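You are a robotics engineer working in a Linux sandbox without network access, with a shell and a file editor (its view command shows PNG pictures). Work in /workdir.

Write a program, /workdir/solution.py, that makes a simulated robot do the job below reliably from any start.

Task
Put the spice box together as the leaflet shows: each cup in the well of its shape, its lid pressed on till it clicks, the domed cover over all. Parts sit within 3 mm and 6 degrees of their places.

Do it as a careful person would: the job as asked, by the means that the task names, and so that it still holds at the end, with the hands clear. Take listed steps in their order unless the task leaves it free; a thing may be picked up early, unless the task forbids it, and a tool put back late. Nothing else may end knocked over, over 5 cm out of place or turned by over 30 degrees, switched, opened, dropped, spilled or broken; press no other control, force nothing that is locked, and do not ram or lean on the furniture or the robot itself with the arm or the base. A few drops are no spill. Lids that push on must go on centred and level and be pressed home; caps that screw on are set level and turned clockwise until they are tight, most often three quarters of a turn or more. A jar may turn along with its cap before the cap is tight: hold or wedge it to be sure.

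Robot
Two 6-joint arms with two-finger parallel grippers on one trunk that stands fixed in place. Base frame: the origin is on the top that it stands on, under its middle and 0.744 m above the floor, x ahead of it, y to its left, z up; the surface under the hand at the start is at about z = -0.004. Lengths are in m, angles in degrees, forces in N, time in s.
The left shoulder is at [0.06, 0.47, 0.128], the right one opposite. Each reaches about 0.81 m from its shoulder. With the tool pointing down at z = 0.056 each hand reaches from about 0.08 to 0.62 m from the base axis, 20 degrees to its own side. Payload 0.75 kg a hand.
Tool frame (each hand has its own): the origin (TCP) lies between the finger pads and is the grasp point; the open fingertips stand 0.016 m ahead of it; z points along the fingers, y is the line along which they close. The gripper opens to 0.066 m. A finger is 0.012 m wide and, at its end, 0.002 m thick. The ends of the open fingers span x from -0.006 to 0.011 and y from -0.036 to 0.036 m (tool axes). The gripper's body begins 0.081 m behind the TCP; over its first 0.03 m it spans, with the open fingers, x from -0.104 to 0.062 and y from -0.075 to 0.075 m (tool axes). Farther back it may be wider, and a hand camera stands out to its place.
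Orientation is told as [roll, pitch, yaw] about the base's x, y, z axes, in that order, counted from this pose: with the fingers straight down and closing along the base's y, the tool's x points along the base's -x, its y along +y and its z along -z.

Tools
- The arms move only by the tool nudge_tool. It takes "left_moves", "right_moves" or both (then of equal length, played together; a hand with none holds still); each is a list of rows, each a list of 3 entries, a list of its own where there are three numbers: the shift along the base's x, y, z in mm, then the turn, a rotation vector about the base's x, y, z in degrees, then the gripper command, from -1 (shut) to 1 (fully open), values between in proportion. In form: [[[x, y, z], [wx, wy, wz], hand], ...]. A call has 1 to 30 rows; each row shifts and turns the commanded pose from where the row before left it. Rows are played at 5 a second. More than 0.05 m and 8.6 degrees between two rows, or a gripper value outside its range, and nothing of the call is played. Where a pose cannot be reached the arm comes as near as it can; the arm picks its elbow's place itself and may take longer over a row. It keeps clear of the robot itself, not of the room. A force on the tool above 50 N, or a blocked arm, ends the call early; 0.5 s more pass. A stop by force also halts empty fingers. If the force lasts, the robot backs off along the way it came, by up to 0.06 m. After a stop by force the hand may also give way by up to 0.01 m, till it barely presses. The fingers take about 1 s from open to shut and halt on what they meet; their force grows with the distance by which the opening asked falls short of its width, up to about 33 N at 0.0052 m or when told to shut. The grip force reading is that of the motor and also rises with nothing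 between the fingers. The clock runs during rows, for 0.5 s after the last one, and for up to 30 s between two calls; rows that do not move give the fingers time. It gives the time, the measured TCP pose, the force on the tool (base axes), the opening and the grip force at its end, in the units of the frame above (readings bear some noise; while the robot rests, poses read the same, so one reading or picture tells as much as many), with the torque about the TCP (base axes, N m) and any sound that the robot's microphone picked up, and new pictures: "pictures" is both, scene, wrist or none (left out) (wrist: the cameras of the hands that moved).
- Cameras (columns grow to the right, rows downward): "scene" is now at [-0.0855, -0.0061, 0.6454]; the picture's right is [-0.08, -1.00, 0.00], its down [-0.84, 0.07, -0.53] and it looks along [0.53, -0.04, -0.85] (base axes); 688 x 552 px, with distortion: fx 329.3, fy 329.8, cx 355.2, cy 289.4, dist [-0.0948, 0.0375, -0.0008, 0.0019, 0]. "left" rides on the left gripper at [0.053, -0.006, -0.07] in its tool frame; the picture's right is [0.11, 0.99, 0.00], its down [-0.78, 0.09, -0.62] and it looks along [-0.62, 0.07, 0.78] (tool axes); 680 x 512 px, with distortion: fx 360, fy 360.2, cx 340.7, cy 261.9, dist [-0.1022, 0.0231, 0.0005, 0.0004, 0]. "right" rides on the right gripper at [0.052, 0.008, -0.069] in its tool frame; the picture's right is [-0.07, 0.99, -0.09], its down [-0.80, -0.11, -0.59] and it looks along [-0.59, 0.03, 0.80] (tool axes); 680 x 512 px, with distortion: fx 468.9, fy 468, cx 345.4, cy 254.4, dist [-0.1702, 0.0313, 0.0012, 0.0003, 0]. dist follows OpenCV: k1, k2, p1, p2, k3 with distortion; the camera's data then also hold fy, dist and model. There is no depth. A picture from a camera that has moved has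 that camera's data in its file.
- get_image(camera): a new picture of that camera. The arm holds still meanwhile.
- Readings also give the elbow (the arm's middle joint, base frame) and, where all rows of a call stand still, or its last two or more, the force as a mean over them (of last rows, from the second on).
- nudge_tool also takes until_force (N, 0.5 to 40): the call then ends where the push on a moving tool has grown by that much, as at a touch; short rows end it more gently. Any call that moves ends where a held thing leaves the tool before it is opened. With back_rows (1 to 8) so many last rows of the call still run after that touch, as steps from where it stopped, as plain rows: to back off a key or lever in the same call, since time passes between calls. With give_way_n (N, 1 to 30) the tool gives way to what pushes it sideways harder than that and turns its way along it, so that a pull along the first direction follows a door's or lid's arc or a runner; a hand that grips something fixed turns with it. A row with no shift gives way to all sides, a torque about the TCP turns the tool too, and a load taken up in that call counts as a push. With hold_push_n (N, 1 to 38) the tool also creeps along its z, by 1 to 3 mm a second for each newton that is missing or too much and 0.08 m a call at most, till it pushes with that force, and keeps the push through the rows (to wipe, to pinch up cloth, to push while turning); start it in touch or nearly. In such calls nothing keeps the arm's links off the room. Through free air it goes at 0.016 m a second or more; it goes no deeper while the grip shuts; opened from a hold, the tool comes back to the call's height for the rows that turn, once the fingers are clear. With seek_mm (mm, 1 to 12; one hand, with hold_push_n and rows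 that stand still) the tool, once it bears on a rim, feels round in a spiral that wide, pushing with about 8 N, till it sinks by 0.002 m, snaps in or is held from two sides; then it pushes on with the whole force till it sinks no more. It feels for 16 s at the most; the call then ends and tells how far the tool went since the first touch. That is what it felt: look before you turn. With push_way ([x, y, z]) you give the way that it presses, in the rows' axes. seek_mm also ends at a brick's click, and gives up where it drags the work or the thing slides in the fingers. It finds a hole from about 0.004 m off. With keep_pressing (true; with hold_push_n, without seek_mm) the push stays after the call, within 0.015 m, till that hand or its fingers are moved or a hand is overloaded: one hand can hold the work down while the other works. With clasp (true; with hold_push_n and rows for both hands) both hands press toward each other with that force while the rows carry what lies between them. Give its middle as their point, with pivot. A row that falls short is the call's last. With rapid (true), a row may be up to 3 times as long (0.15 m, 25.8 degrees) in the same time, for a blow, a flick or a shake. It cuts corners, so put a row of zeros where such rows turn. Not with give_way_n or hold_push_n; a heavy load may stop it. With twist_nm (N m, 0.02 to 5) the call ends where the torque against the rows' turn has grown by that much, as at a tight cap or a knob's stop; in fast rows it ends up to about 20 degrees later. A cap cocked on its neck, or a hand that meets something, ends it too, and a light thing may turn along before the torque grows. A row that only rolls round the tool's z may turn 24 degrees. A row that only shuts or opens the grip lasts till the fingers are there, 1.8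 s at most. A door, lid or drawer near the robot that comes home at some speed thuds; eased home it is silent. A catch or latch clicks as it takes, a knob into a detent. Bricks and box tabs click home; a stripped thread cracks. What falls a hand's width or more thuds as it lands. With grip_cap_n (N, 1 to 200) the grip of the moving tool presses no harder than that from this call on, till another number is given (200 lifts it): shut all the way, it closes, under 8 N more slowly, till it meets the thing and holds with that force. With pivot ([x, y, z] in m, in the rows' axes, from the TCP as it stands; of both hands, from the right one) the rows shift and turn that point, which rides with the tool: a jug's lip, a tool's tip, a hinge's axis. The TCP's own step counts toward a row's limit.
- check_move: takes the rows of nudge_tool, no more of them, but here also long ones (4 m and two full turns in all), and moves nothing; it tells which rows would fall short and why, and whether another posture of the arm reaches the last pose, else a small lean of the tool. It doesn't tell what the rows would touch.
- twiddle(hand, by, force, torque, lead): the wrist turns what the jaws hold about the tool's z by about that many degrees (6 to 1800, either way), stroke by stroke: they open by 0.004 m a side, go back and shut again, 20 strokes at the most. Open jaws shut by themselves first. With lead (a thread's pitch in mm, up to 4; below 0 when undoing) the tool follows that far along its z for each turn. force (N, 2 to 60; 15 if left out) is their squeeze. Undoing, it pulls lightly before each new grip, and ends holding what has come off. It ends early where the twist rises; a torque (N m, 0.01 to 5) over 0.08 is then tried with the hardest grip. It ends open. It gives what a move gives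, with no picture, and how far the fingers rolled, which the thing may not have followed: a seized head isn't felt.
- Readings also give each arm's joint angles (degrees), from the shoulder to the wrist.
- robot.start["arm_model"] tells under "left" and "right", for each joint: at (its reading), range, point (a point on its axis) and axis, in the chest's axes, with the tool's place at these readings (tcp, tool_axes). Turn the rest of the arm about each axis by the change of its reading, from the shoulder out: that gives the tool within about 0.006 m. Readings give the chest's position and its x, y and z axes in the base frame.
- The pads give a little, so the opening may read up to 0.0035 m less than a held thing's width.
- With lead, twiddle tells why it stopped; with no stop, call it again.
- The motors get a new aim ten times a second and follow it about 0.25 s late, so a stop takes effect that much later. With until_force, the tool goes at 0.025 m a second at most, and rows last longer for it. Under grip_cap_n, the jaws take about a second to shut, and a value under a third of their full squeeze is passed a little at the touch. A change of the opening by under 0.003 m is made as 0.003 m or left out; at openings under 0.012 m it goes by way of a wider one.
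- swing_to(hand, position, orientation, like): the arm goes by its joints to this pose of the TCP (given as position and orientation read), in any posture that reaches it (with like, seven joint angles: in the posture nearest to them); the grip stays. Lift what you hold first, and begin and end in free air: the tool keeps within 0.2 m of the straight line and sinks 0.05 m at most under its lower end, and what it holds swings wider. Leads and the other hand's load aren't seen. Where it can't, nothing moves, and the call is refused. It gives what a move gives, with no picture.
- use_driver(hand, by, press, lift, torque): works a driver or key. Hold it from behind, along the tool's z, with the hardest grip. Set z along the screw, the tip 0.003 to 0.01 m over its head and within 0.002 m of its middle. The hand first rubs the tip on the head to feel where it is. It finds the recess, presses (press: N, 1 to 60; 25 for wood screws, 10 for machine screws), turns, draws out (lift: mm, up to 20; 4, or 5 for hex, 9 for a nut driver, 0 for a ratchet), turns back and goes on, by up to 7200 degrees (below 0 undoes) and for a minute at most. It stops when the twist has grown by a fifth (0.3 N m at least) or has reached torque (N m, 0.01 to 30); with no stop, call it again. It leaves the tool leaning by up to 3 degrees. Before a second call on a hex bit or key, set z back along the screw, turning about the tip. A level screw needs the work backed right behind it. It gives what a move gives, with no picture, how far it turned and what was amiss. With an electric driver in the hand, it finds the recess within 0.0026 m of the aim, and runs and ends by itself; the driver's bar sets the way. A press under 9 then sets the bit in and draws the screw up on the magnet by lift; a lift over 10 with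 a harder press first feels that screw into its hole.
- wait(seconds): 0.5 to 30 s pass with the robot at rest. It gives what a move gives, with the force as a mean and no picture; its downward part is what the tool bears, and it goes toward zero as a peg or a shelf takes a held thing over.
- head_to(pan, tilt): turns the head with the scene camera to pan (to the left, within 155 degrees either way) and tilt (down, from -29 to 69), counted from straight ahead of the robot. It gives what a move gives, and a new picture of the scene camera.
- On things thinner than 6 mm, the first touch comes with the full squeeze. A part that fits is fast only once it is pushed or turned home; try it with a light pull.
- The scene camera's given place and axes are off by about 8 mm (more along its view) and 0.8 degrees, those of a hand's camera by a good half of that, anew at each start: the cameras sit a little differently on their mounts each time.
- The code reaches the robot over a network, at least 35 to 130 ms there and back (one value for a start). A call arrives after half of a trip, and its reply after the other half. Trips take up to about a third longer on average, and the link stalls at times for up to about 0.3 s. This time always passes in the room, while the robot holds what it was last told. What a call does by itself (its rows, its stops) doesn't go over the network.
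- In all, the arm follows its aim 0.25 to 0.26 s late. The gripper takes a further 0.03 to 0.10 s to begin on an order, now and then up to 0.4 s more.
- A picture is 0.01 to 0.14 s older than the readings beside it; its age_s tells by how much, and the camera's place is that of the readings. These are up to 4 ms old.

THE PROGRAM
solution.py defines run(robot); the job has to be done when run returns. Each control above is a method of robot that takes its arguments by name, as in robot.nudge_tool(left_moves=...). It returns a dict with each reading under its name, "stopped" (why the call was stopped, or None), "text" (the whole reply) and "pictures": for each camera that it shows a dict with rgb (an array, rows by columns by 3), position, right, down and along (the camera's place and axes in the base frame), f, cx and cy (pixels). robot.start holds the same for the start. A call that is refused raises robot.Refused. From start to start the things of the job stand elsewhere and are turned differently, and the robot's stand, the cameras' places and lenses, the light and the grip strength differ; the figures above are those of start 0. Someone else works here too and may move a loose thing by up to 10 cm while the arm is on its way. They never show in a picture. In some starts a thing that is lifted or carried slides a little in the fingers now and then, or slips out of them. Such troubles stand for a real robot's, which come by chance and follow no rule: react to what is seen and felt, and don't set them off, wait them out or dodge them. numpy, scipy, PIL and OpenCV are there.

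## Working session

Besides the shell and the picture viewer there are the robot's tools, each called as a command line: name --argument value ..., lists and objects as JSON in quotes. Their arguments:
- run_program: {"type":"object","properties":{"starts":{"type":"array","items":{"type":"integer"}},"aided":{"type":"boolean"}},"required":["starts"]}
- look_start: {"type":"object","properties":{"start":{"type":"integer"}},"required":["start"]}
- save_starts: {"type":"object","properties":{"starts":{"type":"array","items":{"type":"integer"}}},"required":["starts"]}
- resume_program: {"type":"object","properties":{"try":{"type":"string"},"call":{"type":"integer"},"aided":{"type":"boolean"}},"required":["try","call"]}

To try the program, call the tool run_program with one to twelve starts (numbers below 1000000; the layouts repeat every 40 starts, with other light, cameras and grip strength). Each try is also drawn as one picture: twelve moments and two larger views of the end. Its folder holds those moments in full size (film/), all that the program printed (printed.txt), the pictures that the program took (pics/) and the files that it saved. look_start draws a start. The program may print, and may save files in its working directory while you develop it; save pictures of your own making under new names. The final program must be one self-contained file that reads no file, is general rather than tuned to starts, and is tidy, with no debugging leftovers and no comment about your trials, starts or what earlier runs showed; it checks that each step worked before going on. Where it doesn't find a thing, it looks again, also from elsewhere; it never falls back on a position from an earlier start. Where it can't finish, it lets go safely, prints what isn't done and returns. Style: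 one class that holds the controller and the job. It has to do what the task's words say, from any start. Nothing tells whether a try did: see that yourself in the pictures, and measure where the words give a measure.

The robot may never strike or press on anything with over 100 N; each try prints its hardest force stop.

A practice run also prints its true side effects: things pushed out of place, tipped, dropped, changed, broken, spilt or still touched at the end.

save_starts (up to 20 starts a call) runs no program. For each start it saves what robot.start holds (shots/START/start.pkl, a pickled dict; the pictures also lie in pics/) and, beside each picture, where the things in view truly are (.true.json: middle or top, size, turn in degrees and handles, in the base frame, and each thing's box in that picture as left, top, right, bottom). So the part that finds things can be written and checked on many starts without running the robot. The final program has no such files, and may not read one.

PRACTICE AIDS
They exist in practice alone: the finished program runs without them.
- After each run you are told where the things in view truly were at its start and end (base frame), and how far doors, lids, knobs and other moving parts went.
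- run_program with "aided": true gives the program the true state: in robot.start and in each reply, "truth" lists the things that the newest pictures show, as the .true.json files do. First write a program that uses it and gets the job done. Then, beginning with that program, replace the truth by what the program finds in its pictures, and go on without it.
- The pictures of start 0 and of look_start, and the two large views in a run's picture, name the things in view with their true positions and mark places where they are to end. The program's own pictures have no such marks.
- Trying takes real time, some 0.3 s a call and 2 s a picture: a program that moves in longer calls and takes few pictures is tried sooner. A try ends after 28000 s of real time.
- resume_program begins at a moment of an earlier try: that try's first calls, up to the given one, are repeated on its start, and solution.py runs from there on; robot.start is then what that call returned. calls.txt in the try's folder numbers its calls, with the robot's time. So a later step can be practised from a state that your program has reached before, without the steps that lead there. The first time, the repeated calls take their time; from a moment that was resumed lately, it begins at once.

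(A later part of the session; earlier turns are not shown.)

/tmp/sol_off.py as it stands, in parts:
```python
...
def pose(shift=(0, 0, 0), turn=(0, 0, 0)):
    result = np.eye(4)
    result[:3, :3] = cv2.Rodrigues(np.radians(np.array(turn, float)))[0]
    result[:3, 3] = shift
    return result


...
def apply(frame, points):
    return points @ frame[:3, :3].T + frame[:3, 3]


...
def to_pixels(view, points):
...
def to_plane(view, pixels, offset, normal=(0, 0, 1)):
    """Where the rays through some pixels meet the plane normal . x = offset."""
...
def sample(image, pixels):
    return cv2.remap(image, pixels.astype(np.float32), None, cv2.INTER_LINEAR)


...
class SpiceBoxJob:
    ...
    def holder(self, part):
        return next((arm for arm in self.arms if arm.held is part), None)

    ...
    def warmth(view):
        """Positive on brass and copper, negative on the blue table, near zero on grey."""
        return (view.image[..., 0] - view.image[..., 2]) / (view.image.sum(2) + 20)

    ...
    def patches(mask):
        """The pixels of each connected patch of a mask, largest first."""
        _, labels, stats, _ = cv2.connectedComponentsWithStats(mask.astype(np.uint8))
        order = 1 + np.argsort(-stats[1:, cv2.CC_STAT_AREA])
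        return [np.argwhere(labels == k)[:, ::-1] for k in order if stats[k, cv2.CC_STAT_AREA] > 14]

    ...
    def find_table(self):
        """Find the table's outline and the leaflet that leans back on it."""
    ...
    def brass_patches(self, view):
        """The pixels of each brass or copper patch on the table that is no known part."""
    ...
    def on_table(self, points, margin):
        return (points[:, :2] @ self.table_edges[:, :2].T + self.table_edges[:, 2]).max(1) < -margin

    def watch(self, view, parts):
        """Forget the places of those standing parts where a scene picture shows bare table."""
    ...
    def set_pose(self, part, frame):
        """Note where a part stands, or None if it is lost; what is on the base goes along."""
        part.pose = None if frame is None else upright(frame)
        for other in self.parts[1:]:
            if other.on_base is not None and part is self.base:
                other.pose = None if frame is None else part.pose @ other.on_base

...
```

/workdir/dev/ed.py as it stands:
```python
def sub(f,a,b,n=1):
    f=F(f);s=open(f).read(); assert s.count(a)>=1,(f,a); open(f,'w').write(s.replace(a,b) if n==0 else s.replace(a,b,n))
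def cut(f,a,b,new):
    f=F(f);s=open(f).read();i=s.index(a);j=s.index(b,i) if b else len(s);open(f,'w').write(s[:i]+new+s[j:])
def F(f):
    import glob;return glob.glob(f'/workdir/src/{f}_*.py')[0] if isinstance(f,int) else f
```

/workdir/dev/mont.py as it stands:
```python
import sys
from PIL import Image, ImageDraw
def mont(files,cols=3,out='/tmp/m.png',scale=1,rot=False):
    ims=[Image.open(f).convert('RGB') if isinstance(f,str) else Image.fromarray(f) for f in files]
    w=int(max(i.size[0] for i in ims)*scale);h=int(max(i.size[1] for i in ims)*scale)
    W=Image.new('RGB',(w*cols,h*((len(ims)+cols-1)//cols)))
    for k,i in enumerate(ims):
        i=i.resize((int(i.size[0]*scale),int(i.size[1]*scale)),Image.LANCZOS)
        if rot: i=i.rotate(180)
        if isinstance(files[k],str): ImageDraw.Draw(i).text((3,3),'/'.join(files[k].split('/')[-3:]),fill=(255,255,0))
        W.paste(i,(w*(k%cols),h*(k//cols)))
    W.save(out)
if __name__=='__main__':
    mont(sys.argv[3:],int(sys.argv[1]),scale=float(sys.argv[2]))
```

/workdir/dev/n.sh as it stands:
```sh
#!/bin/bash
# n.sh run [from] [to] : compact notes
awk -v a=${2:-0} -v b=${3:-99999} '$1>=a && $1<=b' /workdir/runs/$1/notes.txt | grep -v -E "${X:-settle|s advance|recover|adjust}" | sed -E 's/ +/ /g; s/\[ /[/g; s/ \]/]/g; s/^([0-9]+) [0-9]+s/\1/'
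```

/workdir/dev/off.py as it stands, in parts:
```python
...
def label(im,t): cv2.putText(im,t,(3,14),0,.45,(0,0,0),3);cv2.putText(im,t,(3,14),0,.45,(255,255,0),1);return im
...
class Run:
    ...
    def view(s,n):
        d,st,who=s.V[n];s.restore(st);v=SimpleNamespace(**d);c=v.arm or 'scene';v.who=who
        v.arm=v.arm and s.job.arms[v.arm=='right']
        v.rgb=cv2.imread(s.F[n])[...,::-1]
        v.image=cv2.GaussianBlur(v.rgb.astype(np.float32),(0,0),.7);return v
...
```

```bash
cd /workdir/dev; X='adjust|settle' ./n.sh 025_start86 490 620 | cut -c1-160 | head -70; cat /workdir/src/6_find.py
```

```text
491 held 3 q0.84/81 [1.5 0.4 0.6] [-0.4 -0.2 -0.4] pinch [4. -0. 9.8] w11.8
495 held 3 q0.95/90 [0.6 -0.4 -0.7] [-0.5 -0.8 0.1] pinch [3.6 -0.4 10.4] w11.8
495 track base q0.85/157 [-0.2 -0.1 -0.1] [0. 0.1 0.2] z0.5
495 sits hexagonal cup q0.89/32 [-0. -0.1 -0.] [-0. -0.1 0.2]
497 held 3 q0.94/90 [-0.6 0.7 0.3] [1.3 1.2 -1.2] pinch [3.7 0. 10.1] w11.8
497 track base q0.87/131 [0. 0.4 -0.1] [0.1 0.2 0.1] z0.4
497 sits hexagonal cup q0.00/0 [0. 0. 0.] [0. 0. 0.]
500 press 6.0 0 [0.2 0.3 0.7] F [1.5 3.8 8.9]
501 press 10 [0.2 0.6 0.] F [-0.6 -3. 15.4]
502 TEXT ['heard: snap']
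502 press 17 [0.3 0.7 -0.8] F [3.3 6.8 22.7]
508 track base q0.83/613 [-0.2 0.3 0.3] [-0.1 0.1 -0.6] z0.6
508 seat look_over q0.93 [0.7 -1.4 1.9]
508 seat check_seated q0.93 [0.7 -1.4 1.9]
508 sits hexagonal lid q0.93/137 [-0.3 -0.2 -0.2] [-0.1 0.1 0.2]
508 advance cover
513 PLAN cover right e0.2 lean-0 final [352. -289.3] [234.7 7.2] 0.9s
513 seat advance q0.93 [318.9 6.3 0.]
516 track base q0.82/538 [0.2 -0.2 0.5] [-0.1 0.3 0.3] z1.2
520 track cover q0.89/146 [3.9 4. -0.9] [0.3 -0.1 -0.] z-0.9
522 track cover q0.87/137 [0.1 -0.1 0.4] [0.2 -0.1 -0.] z-0.5
526 held 3 q0.86/108 [-0. -0.2 -0.1] [0.3 0. 0.] pinch [3.3 -0.1 10.3] w22.1
529 !! advance the base is not where it was
529 recover
531 advance cover
537 !! advance the base is not where it was
537 recover
539 advance cover
545 !! advance the base is not where it was
545 recover
547 advance cover
553 !! advance the base is not where it was
553 recover
555 advance cover
561 !! advance the base is not where it was
561 recover
563 advance cover
569 !! advance the base is not where it was
569 recover
571 advance cover
577 !! advance the base is not where it was
577 recover
579 advance cover
585 !! advance the base is not where it was
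585 recover
587 set_down right [365. -400. -2.3][0. 0. 0.]
592 held 3 q0.89/109 [-2.9 -1.3 0.1] [-1.2 2.5 -0.] pinch [2.5 0.1 10.3] w22.1
594 press 3.0 [-0.4 -0.5 -0.9] F [0.2 0.5 9.6]
600 track cover q0.88/152 [-1.2 -0.8 -1.4] [0.2 0.2 -0.] z-1.4
602 real 812
    # ---- Finding things

    @staticmethod
    def warmth(view):
        """Positive on brass and copper, negative on the blue table, near zero on grey."""
        return (view.image[..., 0] - view.image[..., 2]) / (view.image.sum(2) + 20)

    @staticmethod
    def patches(mask):
        """The pixels of each connected patch of a mask, largest first."""
        _, labels, stats, _ = cv2.connectedComponentsWithStats(mask.astype(np.uint8))
        order = 1 + np.argsort(-stats[1:, cv2.CC_STAT_AREA])
        return [np.argwhere(labels == k)[:, ::-1] for k in order if stats[k, cv2.CC_STAT_AREA] > 14]

    @staticmethod
    def hull_mask(view, pixels):
        mask = np.zeros(view.image.shape[:2], np.uint8)
        return cv2.fillConvexPoly(mask, cv2.convexHull(pixels.astype(np.int32)), 1) > 0

    def find_table(self):
        """Find the table's outline and the leaflet that leans back on it."""
        view = self.picture()
        warmth = self.warmth(view)
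        middle = np.mgrid[80:350:10, -300:300:10, 0:1].reshape(3, -1).T
        blue = np.percentile(sample(warmth, to_pixels(view, middle)[None]), 40)
        whiteness = view.image.min(2)
        self.grey = np.median(warmth[(whiteness > np.percentile(whiteness, 97))])
        self.blue = .6 * blue + .4 * self.grey
        kernel = np.ones((5, 5))
        cloth = cv2.morphologyEx((warmth < self.blue).astype(np.uint8), cv2.MORPH_OPEN, kernel)
        pixels = self.patches(cloth)[0]
        on_table = self.hull_mask(view, pixels)
        rim = cv2.approxPolyDP(cv2.convexHull(pixels.astype(np.int32)), 5, True)[:, 0]
        self.table_edges = ConvexHull(to_plane(view, rim, self.table)[:, :2]).equations
        paper = on_table & (abs(warmth - self.grey) < .04)
        paper &= whiteness > .78 * np.percentile(whiteness[paper], 99)
        pixels = self.patches(cv2.morphologyEx(paper.astype(np.uint8), cv2.MORPH_CLOSE, kernel))[0]
        rim = cv2.approxPolyDP(cv2.convexHull(pixels.astype(np.int32)), 2, True)[:, 0]
        corners = to_plane(view, rim, self.table)
        sides = np.roll(corners, -1, 0) - corners
        front = np.argmax(sides[:, 1])
        yaw = math.degrees(math.atan2(-sides[front, 0], sides[front, 1]))
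        face = pose(corners[front], (0, 0, yaw)) @ pose((-8, 0, 0), (0, 19, 0))
        on_face = to_plane(view, rim, face[:3, 0] @ face[:3, 3], face[:3, 0])
        across = apply(inv(face), on_face)[:, 1]
        self.leaflet = SimpleNamespace(pose=face @ pose((0, (across.max() + across.min()) / 2, 0)),
                                       half=np.ptp(across) / 2 + 10)

    def brass_patches(self, view):
        """The pixels of each brass or copper patch on the table that is no known part."""
        known = np.zeros(view.image.shape[:2], np.uint8)
        for part in self.parts:
            if part.pose is not None:
                points = np.vstack([body.points for body in part.solids])
                points = apply(part.pose, points * self.scale)
                if apply(inv(view.pose), points)[:, 2].min() > 30:
                    known |= self.hull_mask(view, to_pixels(view, points))
        brass = (self.warmth(view) > self.grey + .07) & (cv2.dilate(known, np.ones((9, 9))) == 0)
        pixels = np.argwhere(brass)[:, ::-1]
        if len(pixels):
            points = to_plane(view, pixels, self.table + 15)
            face = self.leaflet.pose
            crossings = to_plane(view, pixels, face[:3, 0] @ face[:3, 3], face[:3, 0])
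            printed = abs(apply(inv(face), crossings)[:, 1]) < self.leaflet.half
            printed &= apply(inv(face), points)[:, 0] > 0
            brass[brass] = ~printed & self.on_table(points, 12)
        return self.patches(brass)

    def on_table(self, points, margin):
        return (points[:, :2] @ self.table_edges[:, :2].T + self.table_edges[:, 2]).max(1) < -margin

    def watch(self, view, parts):
        """Forget the places of those standing parts where a scene picture shows bare table."""
        blue, eye = (self.warmth(view) < self.blue).astype(np.float32), view.pose[:3, 3]
        balls = np.vstack([piece for arm in self.arms for piece in
                           arm_balls(arm.shoulder, self.joints(arm), self.opening(arm))])
        for part in parts:
            standing = part is self.base or (part.on_base is None and not self.holder(part))
            if standing and part.pose is not None:
                points = part.solids[0].points
                inner = (points + points.mean(0)) / 2 if part.shape else points * (.8, .8, 1)
                inner = apply(part.pose, inner * self.scale)
                passing = norm(np.cross(unit(inner - eye)[:, None], balls[:, :3] - eye), axis=2)
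                in_sight = (passing > balls[:, 3] + 15).all(1)
                bare = sample(blue, to_pixels(view, inner)[None]) * in_sight
                if bare.mean() > (.7 if part.shape else .17):
                    self.set_pose(part, None)

    def check_scene(self):
        """Make sure that neither the base nor the cover has been moved meanwhile."""
        known = [part for part in (self.base, self.cover) if part.pose is not None]
        view = self.picture()
        self.watch(view, known)
        if self.holder(self.cover) and any(len(patch) > 400 for patch in self.brass_patches(view)):
            self.set_pose(self.base, None)  # it shows beside the cover that hides its old place
        for part in known:
            if part.pose is None:
                raise Trouble(f"the {part.name} is not where it was")

    def scan(self, view):
        """Find the base and the cover in a picture, and return the places of the other patches."""
        for part, swing, least in ((self.base, 180, .7), (self.cover, 0, .5), (self.base, 180, .7)):
            fits = []
            for pixels in self.brass_patches(view) if part.pose is None else []:
                points = to_plane(view, pixels, self.table + .45 * HEIGHTS[part.kind])[:, :2]
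                for middle in disc_middles(points, 82):
                    guess = self.search(view, part, pose((*middle, self.table)), 36, swing)
                    fits.append(self.fit(view, part, guess, (9, 9, 4, .5, .5, 5), 2.))
            best = max(fits, key=lambda fit: fit.quality, default=None)
            if best and best.quality > least:
                self.set_pose(part, raised(best.pose, self.table - best.pose[2, 3]))
                self.base_is_rough |= part is self.base
        return [to_plane(view, pixels, self.table + 15).mean(0)
                for pixels in self.brass_patches(view)]

    def scan_scene(self):
        """Look over the table with the arms out of the way; unknown things are kept as strays."""
        if self.cover.pose is None:
            self.lift_hands()
        self.withdraw()
        view = self.picture()
        self.watch(view, self.parts)
        self.strays = self.scan(view)
        return view

    def set_pose(self, part, frame):
        """Note where a part stands, or None if it is lost; what is on the base goes along."""
        part.pose = None if frame is None else upright(frame)
        for other in self.parts[1:]:
            if other.on_base is not None and part is self.base:
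                other.pose = None if frame is None else part.pose @ other.on_base

    def calibration_views(self, arm):
        """Fits of the base from postures that differ as much as the room allows."""
        top = apply(self.base.pose, np.array([0, 0, HEIGHTS["base"]]))
        tools = [tool for _, tool in self.viewpoints(arm, top, (185, 250), (0, -18, 15, -36, 28))]
        if not tools:
            raise Trouble(f"the {arm.side} hand has no view of the base")
        postures = np.array([inverse(arm.shoulder, tool) for tool in tools])
        chosen = [0]
        while len(chosen) < min(9, len(tools)):
            apart = norm((postures[:, None] - postures[chosen]) * (2, 2, 2, 2, 2, .6), axis=2)
            chosen.append(apart.min(1).argmax())
        fits = []
        for index in sorted(chosen, key=lambda index: postures[index, 5]):
            self.travel(arm, tools[index])
            view = self.picture(arm)
            guess = self.search(view, self.base, self.base.pose, 42, 6)
            fit = self.fit(view, self.base, guess, (20, 20, 15, 6, 6, 6), 10.)
            if fit.quality > .8 and fit.count > 90:
                fits.append(fit)
        return fits

    def calibrate(self):
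        """Learn how arms and cameras differ from their readings, with the base as the gauge."""
        for least in (6, 5, 4, 3):
            self.base.pose = self.cover.pose = None
            view = self.scan_scene()
            if self.base.pose is None:
                continue
            before = self.fit(view, self.base, self.base.pose, (9, 9, 9, 1, 1, 5), 2.)
            left, right = (self.calibration_views(arm) for arm in self.arms)
            self.withdraw()
            after = self.fit(self.picture(), self.base, before.pose, (9, 9, 1, .2, .2, 5), 2.)
            unmoved = after.quality > .7 and norm((after.pose - before.pose)[:2, 3]) < 2
            if unmoved and min(len(left), len(right)) >= least:
                fits = [before, *left, *right]
                errors = self.adjust(fits)
                self.adjust(list(itertools.compress(fits, errors < 3 * np.median(errors))))
                self.cover.pose, self.base_is_rough = None, False
                return
        raise Trouble("the base cannot be measured")

    def look_at(self, point, distances, choice=0):
        """A picture of a point by the free hand that gets there most easily."""
        options = [(effort, arm, tool) for arm in self.arms if not arm.held
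                   for effort, tool in self.viewpoints(arm, point, distances, (-10, 5, -25, 20))]
        if not options:
            return None
        options.sort(key=lambda option: option[0])
        _, arm, tool = options[min(choice, len(options) - 1)]
        self.travel(arm, tool)
        return self.picture(arm)

    def missing(self):
        return [part for part in self.parts if part.pose is None]

    def identify(self, view, spots, radius, spread):
        """Tell which of the missing cups and lids stands within a radius of one of some spots."""
        fits = []
        for part, spot in itertools.product(self.missing(), spots):
            if part.shape:
                guess = self.search(view, part, pose(spot), radius, part.repeat // 30 * 15)
                fits.append(self.fit(view, part, guess, spread, 4.))
        best = max(fits, key=lambda fit: fit.quality * (fit.count > 70), default=None)
        if best and best.quality > .75 and best.count > 70:
            self.set_pose(best.part, best.pose)

    def inspect(self, spots, choice=0):
        """Take a close look at some spots on the table, as long as a part is missing."""
        for spot in sorted(spots, key=lambda spot: spot[1]):
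            view = self.missing() and self.look_at(spot, (165, 220), choice)
            if view:
                self.identify(view, [(*spot[:2], self.table)], 24, (4, 4, 1.5, .5, .5, 6))

    def look_around(self, part):
        """Search with the hands' cameras on the base, and then all over the table."""
        view = self.base.pose is not None and self.look_at(self.base.pose[:3, 3], (200, 250))
        if view:
            levels = [raised(self.base.pose, height)[:3, 3] for height in (8, 16, 37)]
            self.identify(view, levels, 70, (4, 4, 4, 5, 5, 6))
            if part.kind == "cup" and part.pose is not None and self.seat_error(part)[0] < 4:
                part.on_base = inv(self.base.pose) @ part.pose
        grid = np.mgrid[-30:550:190, -475:500:190].reshape(2, -1).T
        for spot in grid[self.on_table(grid, 0)]:
            view = part.pose is None and self.look_at((*spot, self.table), (280, 220))
            if view:
                self.inspect(self.scan(view))

    def find(self, part):
        """Make sure of the places of a part and the base, looking again and from elsewhere."""
        self.watch(self.picture(), self.parts)
        for choice in (0, 5, 10):
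            if self.missing():
                self.scan_scene()
                self.inspect(self.strays, choice)
        for needed in (self.base, part):
            if needed.pose is None:
                self.look_around(needed)
            if needed.pose is None:
                raise Trouble(f"the {needed.name} is not to be found")
        if not self.missing():
            self.strays = []
        view = self.base_is_rough and self.look_at(self.base.pose[:3, 3], (200, 250))
        if view:
            self.track(view, self.base, 24)
        self.base_is_rough = False

    def track(self, view, part, radius):
        """Measure a standing part anew, which must be within a radius of where it was."""
        guess = self.search(view, part, part.pose, radius) if radius > 3 else part.pose
        fit = self.refit(view, part, guess, (radius / 3, radius / 3, .7, .2, .2, 3), 5.)
        if fit.quality < .55 or fit.count < 10 + radius:
            self.set_pose(part, None)
            raise Trouble(f"the {part.name} is not where it was")
        self.set_pose(part, fit.pose)

    def track_seated(self, view, part):
        """Measure where a part sits within the play of its seat."""
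        guess = raised(part.pose, (self.seat_of(part) - part.pose)[2, 3])
        fit = self.fit(view, part, guess, (.5, .5, .15, .3, .3, 1. if part.repeat > 15 else .1), 3.)
        part.pose = fit.pose if fit.quality > .6 and fit.count > 40 else guess
        part.on_base = inv(self.base.pose) @ part.pose

    def track_held(self, view):
        """Measure how a part sits in the fingers, also after it has slid."""
        arm, part = view.arm, view.arm.held
        spread = (2, 2, 2, 4, 4, 5)
        best = self.refit(view, part, part.pose, spread, 8.)
        if best.quality < .78:
            pinch, wanted = view.tool @ pose(PINCH), best.quality + .08
            for aside, down, tilt in itertools.product((0, -4, 4), range(-8, 17, 4), (0, -12, 12)):
                guess = pinch @ pose((aside, 0, 0), (0, tilt, 0)) @ inv(pinch) @ part.pose
                fit = self.fit(view, part, raised(guess, -down), spread, 10.)
                if fit.quality > max(wanted, best.quality):
                    best = fit
        if best.quality < .55:
            raise Trouble(f"the {part.name} does not show in the fingers")
        part.pose, arm.in_hand = best.pose, inv(view.tool) @ best.pose
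```

```bash
cd /workdir/dev; cat > /tmp/a.py <<'E'
import sys;sys.path.insert(0,'/workdir/dev')
from off import *
R=Run('025_start86');j=R.job
ims=[]
for n in [k for k in R.V if 527<=k<=546]:
    v=R.view(n)
    if v.arm: continue
    print(n,v.who,j.base.pose is not None)
    P=j.brass_patches(v);print([len(p) for p in P])
    im=v.rgb.copy()
    for p in P: im[p[:,1],p[:,0]]=(255,0,255)
    had=j.base.pose
    if had is not None:
        pts=j.base.solids[0].points*(.8,.8,1);u=to_pixels(v,apply(had,pts*j.scale));b=sample((j.warmth(v)<j.blue).astype(np.float32),u[None])[0]
        for a,c in zip(u,b): cv2.circle(im,tuple(a.astype(int)),1,(255,0,0) if c>.5 else (0,255,0),-1)
        print('bare',b.mean())
    j.watch(v,[j.base]);print('  after',j.base.pose is not None)
    ims.append(label(im,str(n)))
cv2.imwrite('/tmp/m.png',np.vstack([np.hstack(ims[:2]),np.hstack(ims[2:4])])[...,::-1])
E
python3 /tmp/a.py
```

```text
529 check_scene True
[608]
bare 0.0
  after True
532 find False
[715, 604]
  after False
535 scan_scene False
[4958, 602]
  after False
537 check_scene True
[605]
bare 0.0
  after True
540 find False
[4441, 601]
  after False
543 scan_scene False
[4957, 603]
  after False
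545 check_scene True
[603]
bare 0.015655518
  after True
```

View /tmp/m.png

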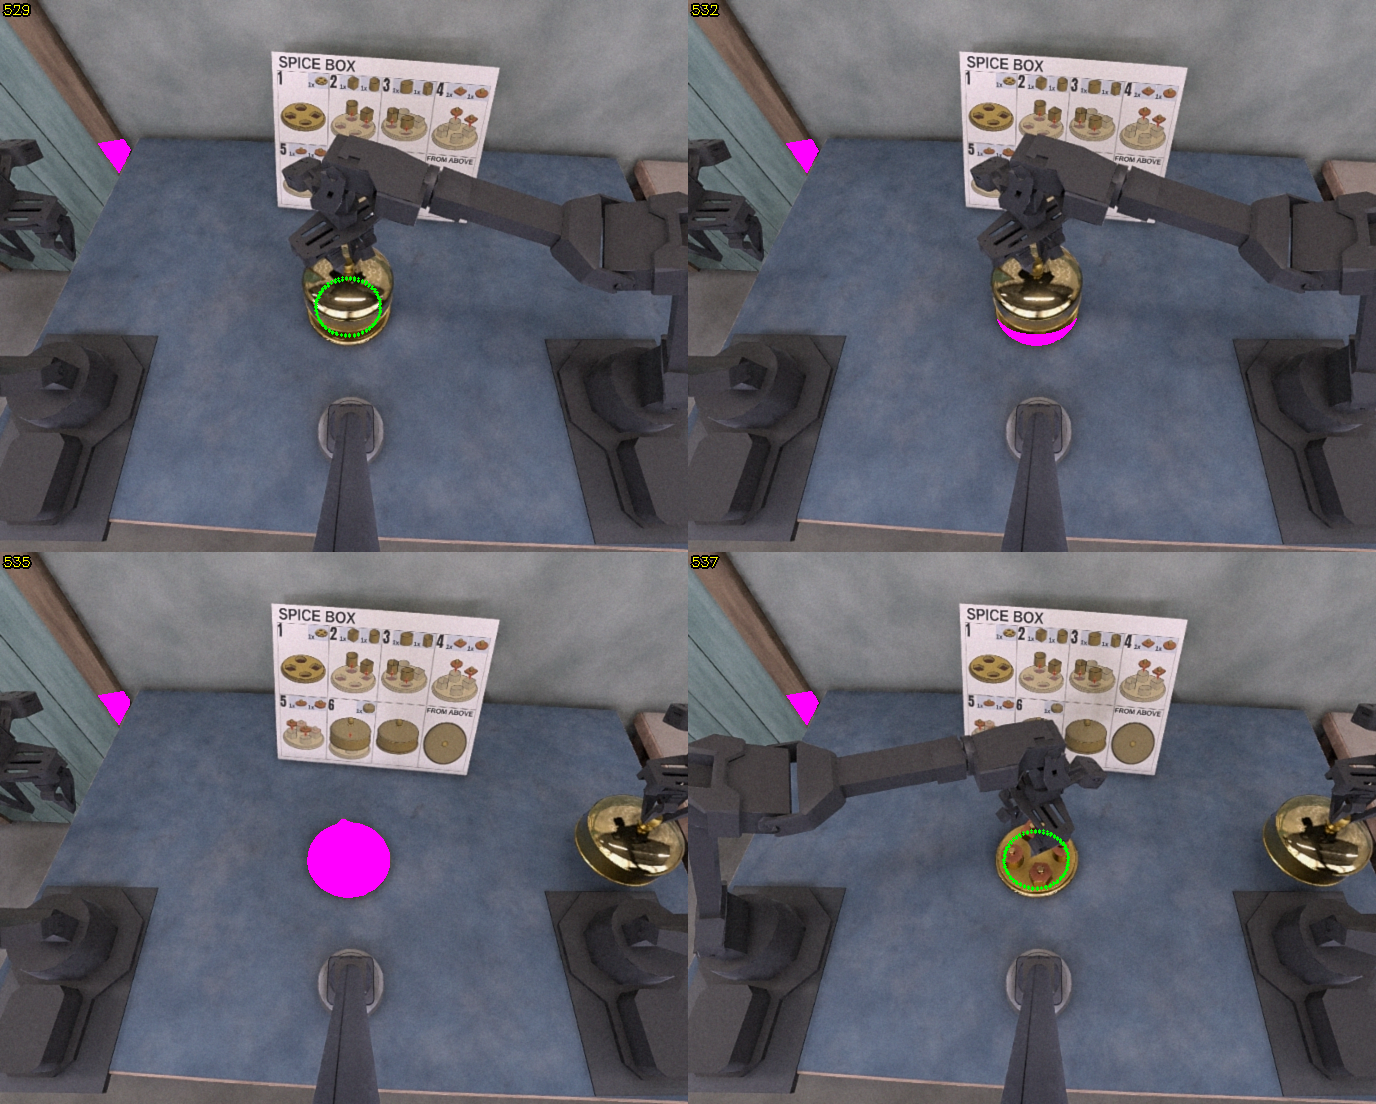

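```bash
cd /workdir/dev; cat ../src/4_plan.py; cat > /tmp/a.py <<'E'
import sys;sys.path.insert(0,'/workdir/dev')
from off import *
import os
ims=[];seen=set()
for d in sorted(glob.glob('/workdir/runs/02[0135]_*')):
    R=Run(os.path.basename(d));j=R.job
    n=[k for k in R.V if R.V[k][2]=='find_table'][-1]
    v=R.view(n);j.picture=lambda arm=None:v
    j.find_table()
    im=v.rgb.copy();px=np.mgrid[0:688,0:552].reshape(2,-1).T
    on=j.on_table(to_plane(v,px,j.table),0).reshape(688,552).T
    cs,_=cv2.findContours(on.astype(np.uint8),0,1);cv2.drawContours(im,cs,-1,(255,255,0),3)
    g=(v.image[...,2]-v.image[...,1])/(v.image.sum(2)+20);w=j.warmth(v)
    mid=to_pixels(v,np.mgrid[80:350:10, -300:300:10, 0:1].reshape(3, -1).T)[None]
    ys=np.arange(-900,900,10);a=ys[j.on_table(np.c_[ys*0+400,ys],0)];xs=np.arange(-400,1200,10);b=xs[j.on_table(np.c_[xs,xs*0],0)]
    print(os.path.basename(d),'y',a.min(),a.max(),'x',b.min(),b.max(),'g %.3f w %.3f grey %.3f'%(np.percentile(sample(g,mid),60),np.percentile(sample(w,mid),40),j.grey))
    ims.append(label(cv2.resize(im,(230,184),interpolation=cv2.INTER_AREA),os.path.basename(d)))
while len(ims)%7: ims.append(ims[0]*0)
cv2.imwrite('/tmp/m.png',np.vstack([np.hstack(ims[k:k+7]) for k in range(0,len(ims),7)])[...,::-1])
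E
cp /tmp/a.py t1.py; python3 t1.py
```

```text
    # ---- Planning

    def posts(self, skip=()):
        """What stands on the table, as upright cylinders: x, y, radius, top."""
        found = MAST + [(*spot[:2], 30, self.table + 45) for spot in self.strays]
        held = [arm.held for arm in self.arms]
        for part in self.parts:
            if part.pose is None or any(part is other for other in (*skip, *held)):
                continue
            steps = {"base": [(81, 16)], "cup": [(23, 35)], "lid": [(23, 6), (7, 20)],
                     "cover": [(80, 56), (62, 70), (13, 97)]}[part.kind]
            found += [(*part.pose[:2, 3], radius * self.scale, part.pose[2, 3] + top * self.scale)
                      for radius, top in steps]
        return np.array(found, float)

    def room(self, balls, posts):
        """The least distance of some balls from posts, the arms' feet, leaflet and wall."""
        aside = norm(balls[:, None, :2] - posts[:, :2], axis=2) - posts[:, 2]
        off_foot = (np.c_[balls[:, 0], abs(balls[:, 1]), balls[:, 2]] - ARM_FOOT) * (1, -1, 1)
        gaps = [np.maximum(aside, balls[:, 2:3] - posts[:, 3]).min(1),
                norm(np.maximum(off_foot, 0), axis=1) + np.minimum(off_foot.max(1), 0)]
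        gaps += [-(balls[:, :2] @ edge[:2] + edge[2]) for edge in self.table_edges if edge[0] > .8]
        if self.leaflet:
            x, y, z = apply(inv(self.leaflet.pose), balls[:, :3]).T
            gaps.append(np.maximum.reduce([-x, abs(y) - self.leaflet.half, z - 310]))
        return (np.min(gaps, 0) - balls[:, 3]).min()

    def clearance(self, arm, joints, posts, opening):
        """The room round the arm's body and round its fingers."""
        forearm, hand, fingers = arm_balls(arm.shoulder, joints, opening)
        body, across = np.vstack([forearm, hand]), spin(joints[0])[:3, 1]
        motors = np.array([[*(arm.shoulder + y * across)[:2], 32, 200] for y in (-28, 0, 28)])
        over_table = (body[:, 2] - body[:, 3]).min() - self.table
        return (min(self.room(body, posts), self.room(hand, motors), over_table),
                self.room(fingers, posts))

    def effort(self, arm, tool, posts, opening=OPEN, finger_room=2.):
        """How awkward a tool pose is for an arm; infinite if it is out of reach or too tight."""
        joints = inverse(arm.shoulder, tool)
        limit = np.minimum(joints - JOINT_MIN, JOINT_MAX - joints)
        if limit.min() < 3:
            return math.inf
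        body, fingers = self.clearance(arm, joints, posts, opening)
        if body < 8 or fingers < finger_room:
            return math.inf
        strains = np.r_[(35 - body) / 12, (finger_room + 6 - fingers) / 5, (20 - limit) / 12,
                        abs(joints[5]) / 250, abs(joints - arm.command)[[0, 5]] / (90, 250)]
        setbacks = [cost for posture, cost in arm.setbacks if abs(joints - posture).max() < 6]
        return (np.maximum(strains, 0) ** 2).sum() + sum(setbacks)

    def vet(self, arm, tool):
        """Ask the robot whether it would go a little past a tool pose, and remember a refusal."""
        self.withdraw(but=arm)
        inward = unit((arm.shoulder - tool[:3, 3]) * (1, 1, 0))
        joints = inverse(arm.shoulder, pose(5 * inward) @ tool)
        folded = np.r_[joints[0], PARKED[1:3], joints[3:]]
        commands = np.vstack([np.linspace(a, b, 5)[1:] for a, b in (
            (arm.command, folded), (folded, joints - arm.offsets + sag(joints)))])
        rows = [[shift.tolist(), turn.tolist(), arm.grip]
                for shift, turn in self.steps(arm, commands)]
        short = re.search(r"fall short: row ([\d, ]+)",
                          self.robot.check_move(**{arm.side + "_moves": rows})["text"])
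        if short and str(len(rows)) in re.findall(r"\d+", short[1]):
            arm.setbacks.append((joints, math.inf))
            return False
        return True

    def sweep(self, arm, corners):
        """Joint angles, a row apart, through some postures, with a gentle start and stop."""
        dense = np.vstack([np.linspace(a, b, 8) for a, b in zip(corners, corners[1:])])
        tools = [forward(arm.shoulder, joints) for joints in dense]
        rows = np.cumsum([0] + [max(norm(b[:3, 3] - a[:3, 3]) / 34, norm(turn_of(b @ inv(a))) / 7)
                                for a, b in zip(tools, tools[1:])])
        index = np.arange(int(rows[-1]) + 4)
        pace = np.cumsum(np.minimum(1, np.minimum(index + 1, index[::-1] + 1) / 4))
        return np.array([np.interp(pace / pace[-1] * rows[-1], rows, joint) for joint in dense.T]).T

    def route(self, arm, goal):
        """The shortest way with room, among ways that rise and draw in by various amounts."""
        posts = self.posts()

        def room(joints):
            least = min(self.clearance(arm, joints, posts, self.opening(arm)))
            if arm.held:
                frame = forward(arm.shoulder, joints) @ arm.in_hand
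                points = apply(frame, arm.held.solids[0].points * self.scale)
                least = min(least, self.room(np.c_[points, np.zeros(len(points))], posts),
                            points[:, 2].min() - self.table)
            return min(least, forward(arm.shoulder, joints)[2, 3] - 18 - self.table)

        def detour(tool, height, share, ahead):
            result = tool.copy()
            out = tool[:2, 3] - arm.shoulder[:2] + (ahead, 0)
            result[:2, 3] = arm.shoulder[:2] + out + (unit(out) * 290 - out) * share
            result[2, 3] = max(tool[2, 3], self.table + height)
            return np.clip(inverse(arm.shoulder, result, lowest[2]), lowest, highest)

        start = self.tool(arm)
        first, last = inverse(arm.shoulder, start), inverse(arm.shoulder, goal)
        lowest, highest = np.min([JOINT_MIN, first, last], 0), np.max([JOINT_MAX, first, last], 0)
        best, best_margin = None, -math.inf
        for amounts in DETOURS:
            path = self.sweep(arm, [first, detour(start, *amounts), detour(goal, *amounts), last])
            rooms, index = np.array([room(joints) for joints in path]), np.arange(len(path))
            near_ends = np.minimum(room(first) + index / 2, room(last) + index[::-1] / 2) - 3
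            margin = (rooms - np.minimum(near_ends + index * index[::-1] / len(path), 22)).min()
            if margin > best_margin and (rooms > np.minimum(near_ends, 7)).all():
                best, best_margin = path, margin
            if margin >= 0:
                break
        if best is None:
            arm.setbacks.append((last, 2 * RELAY_EFFORT))
            raise Trouble(f"no free way for the {arm.side} arm")
        return best

    def viewpoints(self, arm, point, distances, leans):
        """Tool poses from which a camera sees a point clear of the fingers, easiest first."""
        posts, found = self.posts(), []
        eye = (arm.mount @ arm.mount_error)[:3, 3]
        for yaw, lean, distance in itertools.product(range(0, 360, 20), leans, distances):
            tool = tool_at(point, yaw, lean, eye + distance * unit(np.array([-.45, 0, 1])))
            effort = self.effort(arm, tool, posts, finger_room=22.)
            if effort < 4:
                found.append((effort + abs(lean - leans[0]) / 20 + distance / distances[0], tool))
        return sorted(found, key=lambda entry: entry[0])

020_start12 y -560 680 x -250 740 g 0.034 w -0.089 grey 0.040
020_start13 y -610 630 x -40 790 g 0.052 w -0.084 grey 0.024
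020_start14 y -600 640 x -50 780 g 0.045 w -0.089 grey 0.062
020_start15 y -660 610 x -110 740 g 0.064 w -0.076 grey 0.063
020_start16 y -690 550 x -130 700 g 0.066 w -0.097 grey 0.002
020_start17 y -630 620 x -50 780 g 0.029 w -0.066 grey 0.038
020_start18 y -640 600 x -240 780 g 0.067 w -0.100 grey 0.018
020_start19 y -680 570 x -120 740 g 0.069 w -0.109 grey -0.007
020_start3 y -620 650 x -110 740 g 0.047 w -0.095 grey 0.013
020_start5 y -670 590 x -140 710 g 0.084 w -0.155 grey 0.001
020_start6 y -680 570 x -140 690 g 0.053 w -0.129 grey 0.008
021_start17 y -630 620 x -50 780 g 0.029 w -0.066 grey 0.038
021_start40 y -580 670 x -200 640 g 0.098 w -0.100 grey 0.021
021_start41 y -680 560 x -160 770 g 0.041 w -0.089 grey 0.013
021_start42 y -630 610 x -60 780 g 0.081 w -0.123 grey 0.013
021_start43 y -630 640 x -110 740 g 0.050 w -0.114 grey -0.009
021_start44 y -620 650 x -110 740 g 0.044 w -0.068 grey 0.038
021_start45 y -670 580 x -220 700 g 0.103 w -0.137 grey -0.026
021_start46 y -660 580 x -150 700 g 0.058 w -0.084 grey 0.023
021_start47 y -600 660 x -90 750 g 0.074 w -0.103 grey -0.005
021_start48 y -540 700 x -100 740 g 0.064 w -0.138 grey 0.018
021_start49 y -620 640 x -80 770 g 0.097 w -0.168 grey -0.049
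021_start50 y -620 650 x -120 730 g 0.085 w -0.144 grey -0.015
023_start13 y -610 630 x -40 790 g 0.051 w -0.083 grey 0.024
023_start51 y -730 500 x -100 720 g 0.083 w -0.080 grey 0.055
023_start52 y -550 670 x -90 740 g 0.082 w -0.115 grey 0.011
023_start53 y -610 620 x -40 790 g 0.040 w -0.098 grey 0.019
023_start54 y -600 640 x -50 780 g 0.047 w -0.093 grey 0.013
023_start56 y -690 550 x -130 700 g 0.087 w -0.151 grey -0.000
023_start57 y -640 610 x -50 780 g 0.051 w -0.133 grey 0.021
023_start58 y -640 610 x -60 780 g 0.022 w -0.040 grey 0.042
023_start59 y -680 570 x -90 750 g 0.079 w -0.108 grey 0.042
023_start80 y -580 670 x -200 630 g 0.067 w -0.124 grey 0.007
025_start120 y -580 670 x -170 650 g 0.074 w -0.154 grey -0.005
025_start13 y -610 630 x -40 790 g 0.051 w -0.083 grey 0.024
025_start81 y -690 570 x -70 770 g 0.032 w -0.052 grey 0.045
025_start82 y -640 620 x -60 780 g 0.044 w -0.073 grey 0.001
025_start83 y -610 640 x -110 740 g 0.100 w -0.124 grey 0.001
025_start84 y -620 650 x -110 750 g 0.083 w -0.129 grey 0.006
025_start85 y -670 580 x -130 700 g 0.076 w -0.106 grey 0.021
025_start86 y -670 690 x -140 700 g 0.055 w -0.078 grey 0.014
025_start87 y -590 670 x -90 760 g 0.074 w -0.121 grey 0.031
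025_start88 y -550 700 x -100 740 g 0.092 w -0.096 grey 0.009
025_start89 y -620 640 x -80 770 g 0.095 w -0.124 grey 0.016
025_start95 y -650 610 x -110 730 g 0.079 w -0.116 grey 0.008
```

View /tmp/m.png

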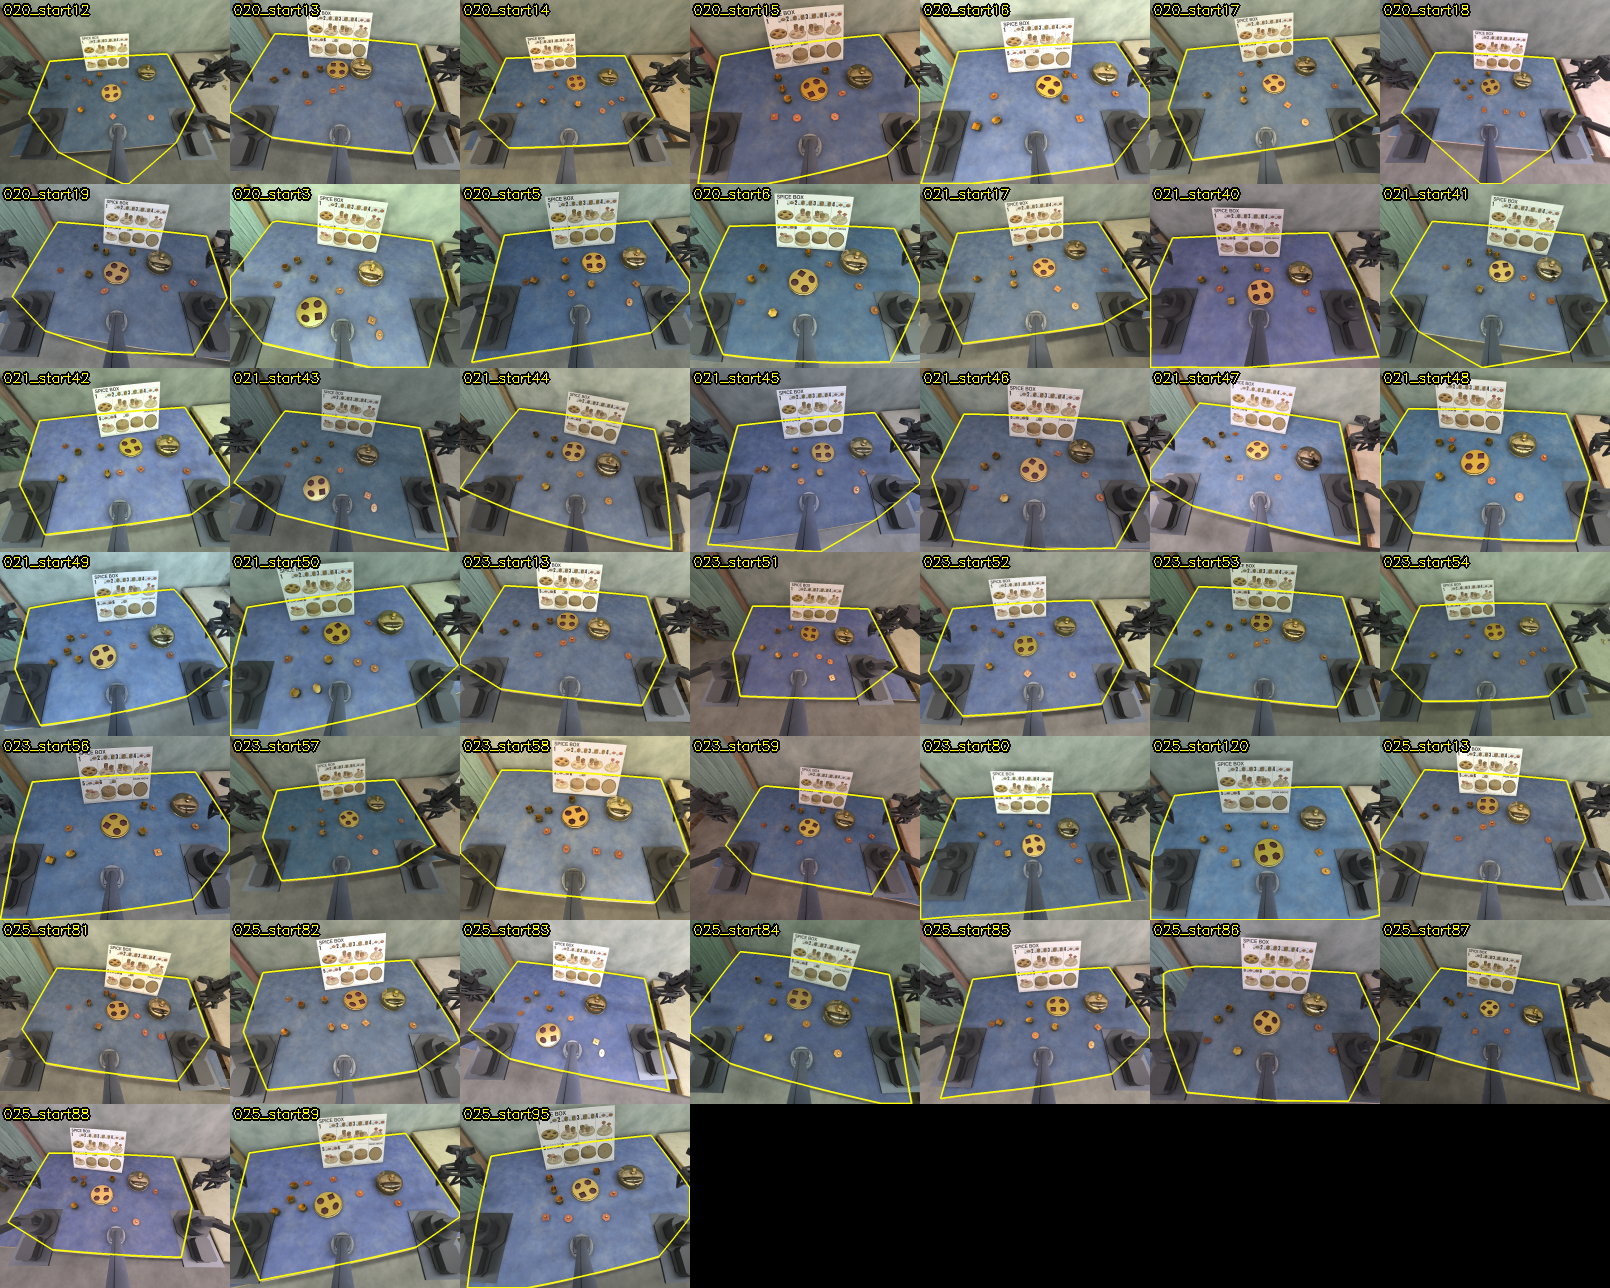

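```bash
cd /workdir/dev; cat > /tmp/e.py <<'E'
import sys;sys.path.insert(0,'/workdir/dev')
from ed import *
sub(6,"""        middle = np.mgrid[80:350:10, -300:300:10, 0:1].reshape(3, -1).T
        blue = np.percentile(sample(warmth, to_pixels(view, middle)[None]), 40)
""","""        green = (view.image[..., 1] - view.image[..., 2]) / (view.image.sum(2) + 20)
        middle = to_pixels(view, np.mgrid[80:350:10, -300:300:10, 0:1].reshape(3, -1).T)[None]
        blue = np.percentile(sample(warmth, middle), 40)
""")
sub(6,"""        cloth = cv2.morphologyEx((warmth < self.blue).astype(np.uint8), cv2.MORPH_OPEN, kernel)
        pixels = self.patches(cloth)[0]
""","""        cloth = (warmth < self.blue) & (green < np.median(sample(green, middle)) + .03)
        pixels = self.patches(cv2.morphologyEx(cloth.astype(np.uint8), cv2.MORPH_OPEN, kernel))[0]
""")
sub(6,"""        if self.holder(self.cover) and any(len(patch) > 400 for patch in self.brass_patches(view)):
            self.set_pose(self.base, None)  # it shows beside the cover that hides its old place
""","""        if self.holder(self.cover) and self.base.pose is not None:
            spots = [to_plane(view, patch, self.table).mean(0)
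                     for patch in self.brass_patches(view) if len(patch) > 400]
            if any(norm(spot - self.base.pose[:3, 3]) < 200 for spot in spots):
                self.set_pose(self.base, None)  # it shows beside the cover that hides its old place
""")
E
python3 /tmp/e.py; python3 t1.py > /tmp/new.txt; awk '{print $1,$3,$4,$6,$7}' /tmp/new.txt | paste - - -
```

```text
020_start12 -560 680 -250 740	020_start13 -610 630 -40 790	020_start14 -600 640 -50 780
020_start15 -660 610 -110 730	020_start16 -690 550 -130 700	020_start17 -630 620 -50 780
020_start18 -640 600 -240 780	020_start19 -680 570 -120 740	020_start3 -620 650 -110 740
020_start5 -670 590 -140 710	020_start6 -670 570 -140 690	021_start17 -630 620 -50 780
021_start40 -580 670 -200 640	021_start41 -680 560 -160 770	021_start42 -630 610 -60 780
021_start43 -630 640 -110 740	021_start44 -620 650 -110 740	021_start45 -670 580 -220 700
021_start46 -660 580 -150 700	021_start47 -600 660 -90 750	021_start48 -550 700 -100 730
021_start49 -620 640 -80 770	021_start50 -620 640 -120 730	023_start13 -610 630 -40 790
023_start51 -730 500 -100 720	023_start52 -550 670 -90 740	023_start53 -610 620 -40 790
023_start54 -600 640 -50 780	023_start56 -690 550 -130 700	023_start57 -640 610 -50 780
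023_start58 -640 610 -60 780	023_start59 -680 570 -90 750	023_start80 -580 670 -200 630
025_start120 -580 670 -170 650	025_start13 -610 630 -40 790	025_start81 -690 570 -70 770
025_start82 -640 620 -60 780	025_start83 -610 640 -110 730	025_start84 -620 650 -110 740
025_start85 -670 580 -130 700	025_start86 -670 580 -140 710	025_start87 -590 670 -90 760
025_start88 -550 700 -100 740	025_start89 -620 640 -80 770	025_start95 -650 610 -110 730
```

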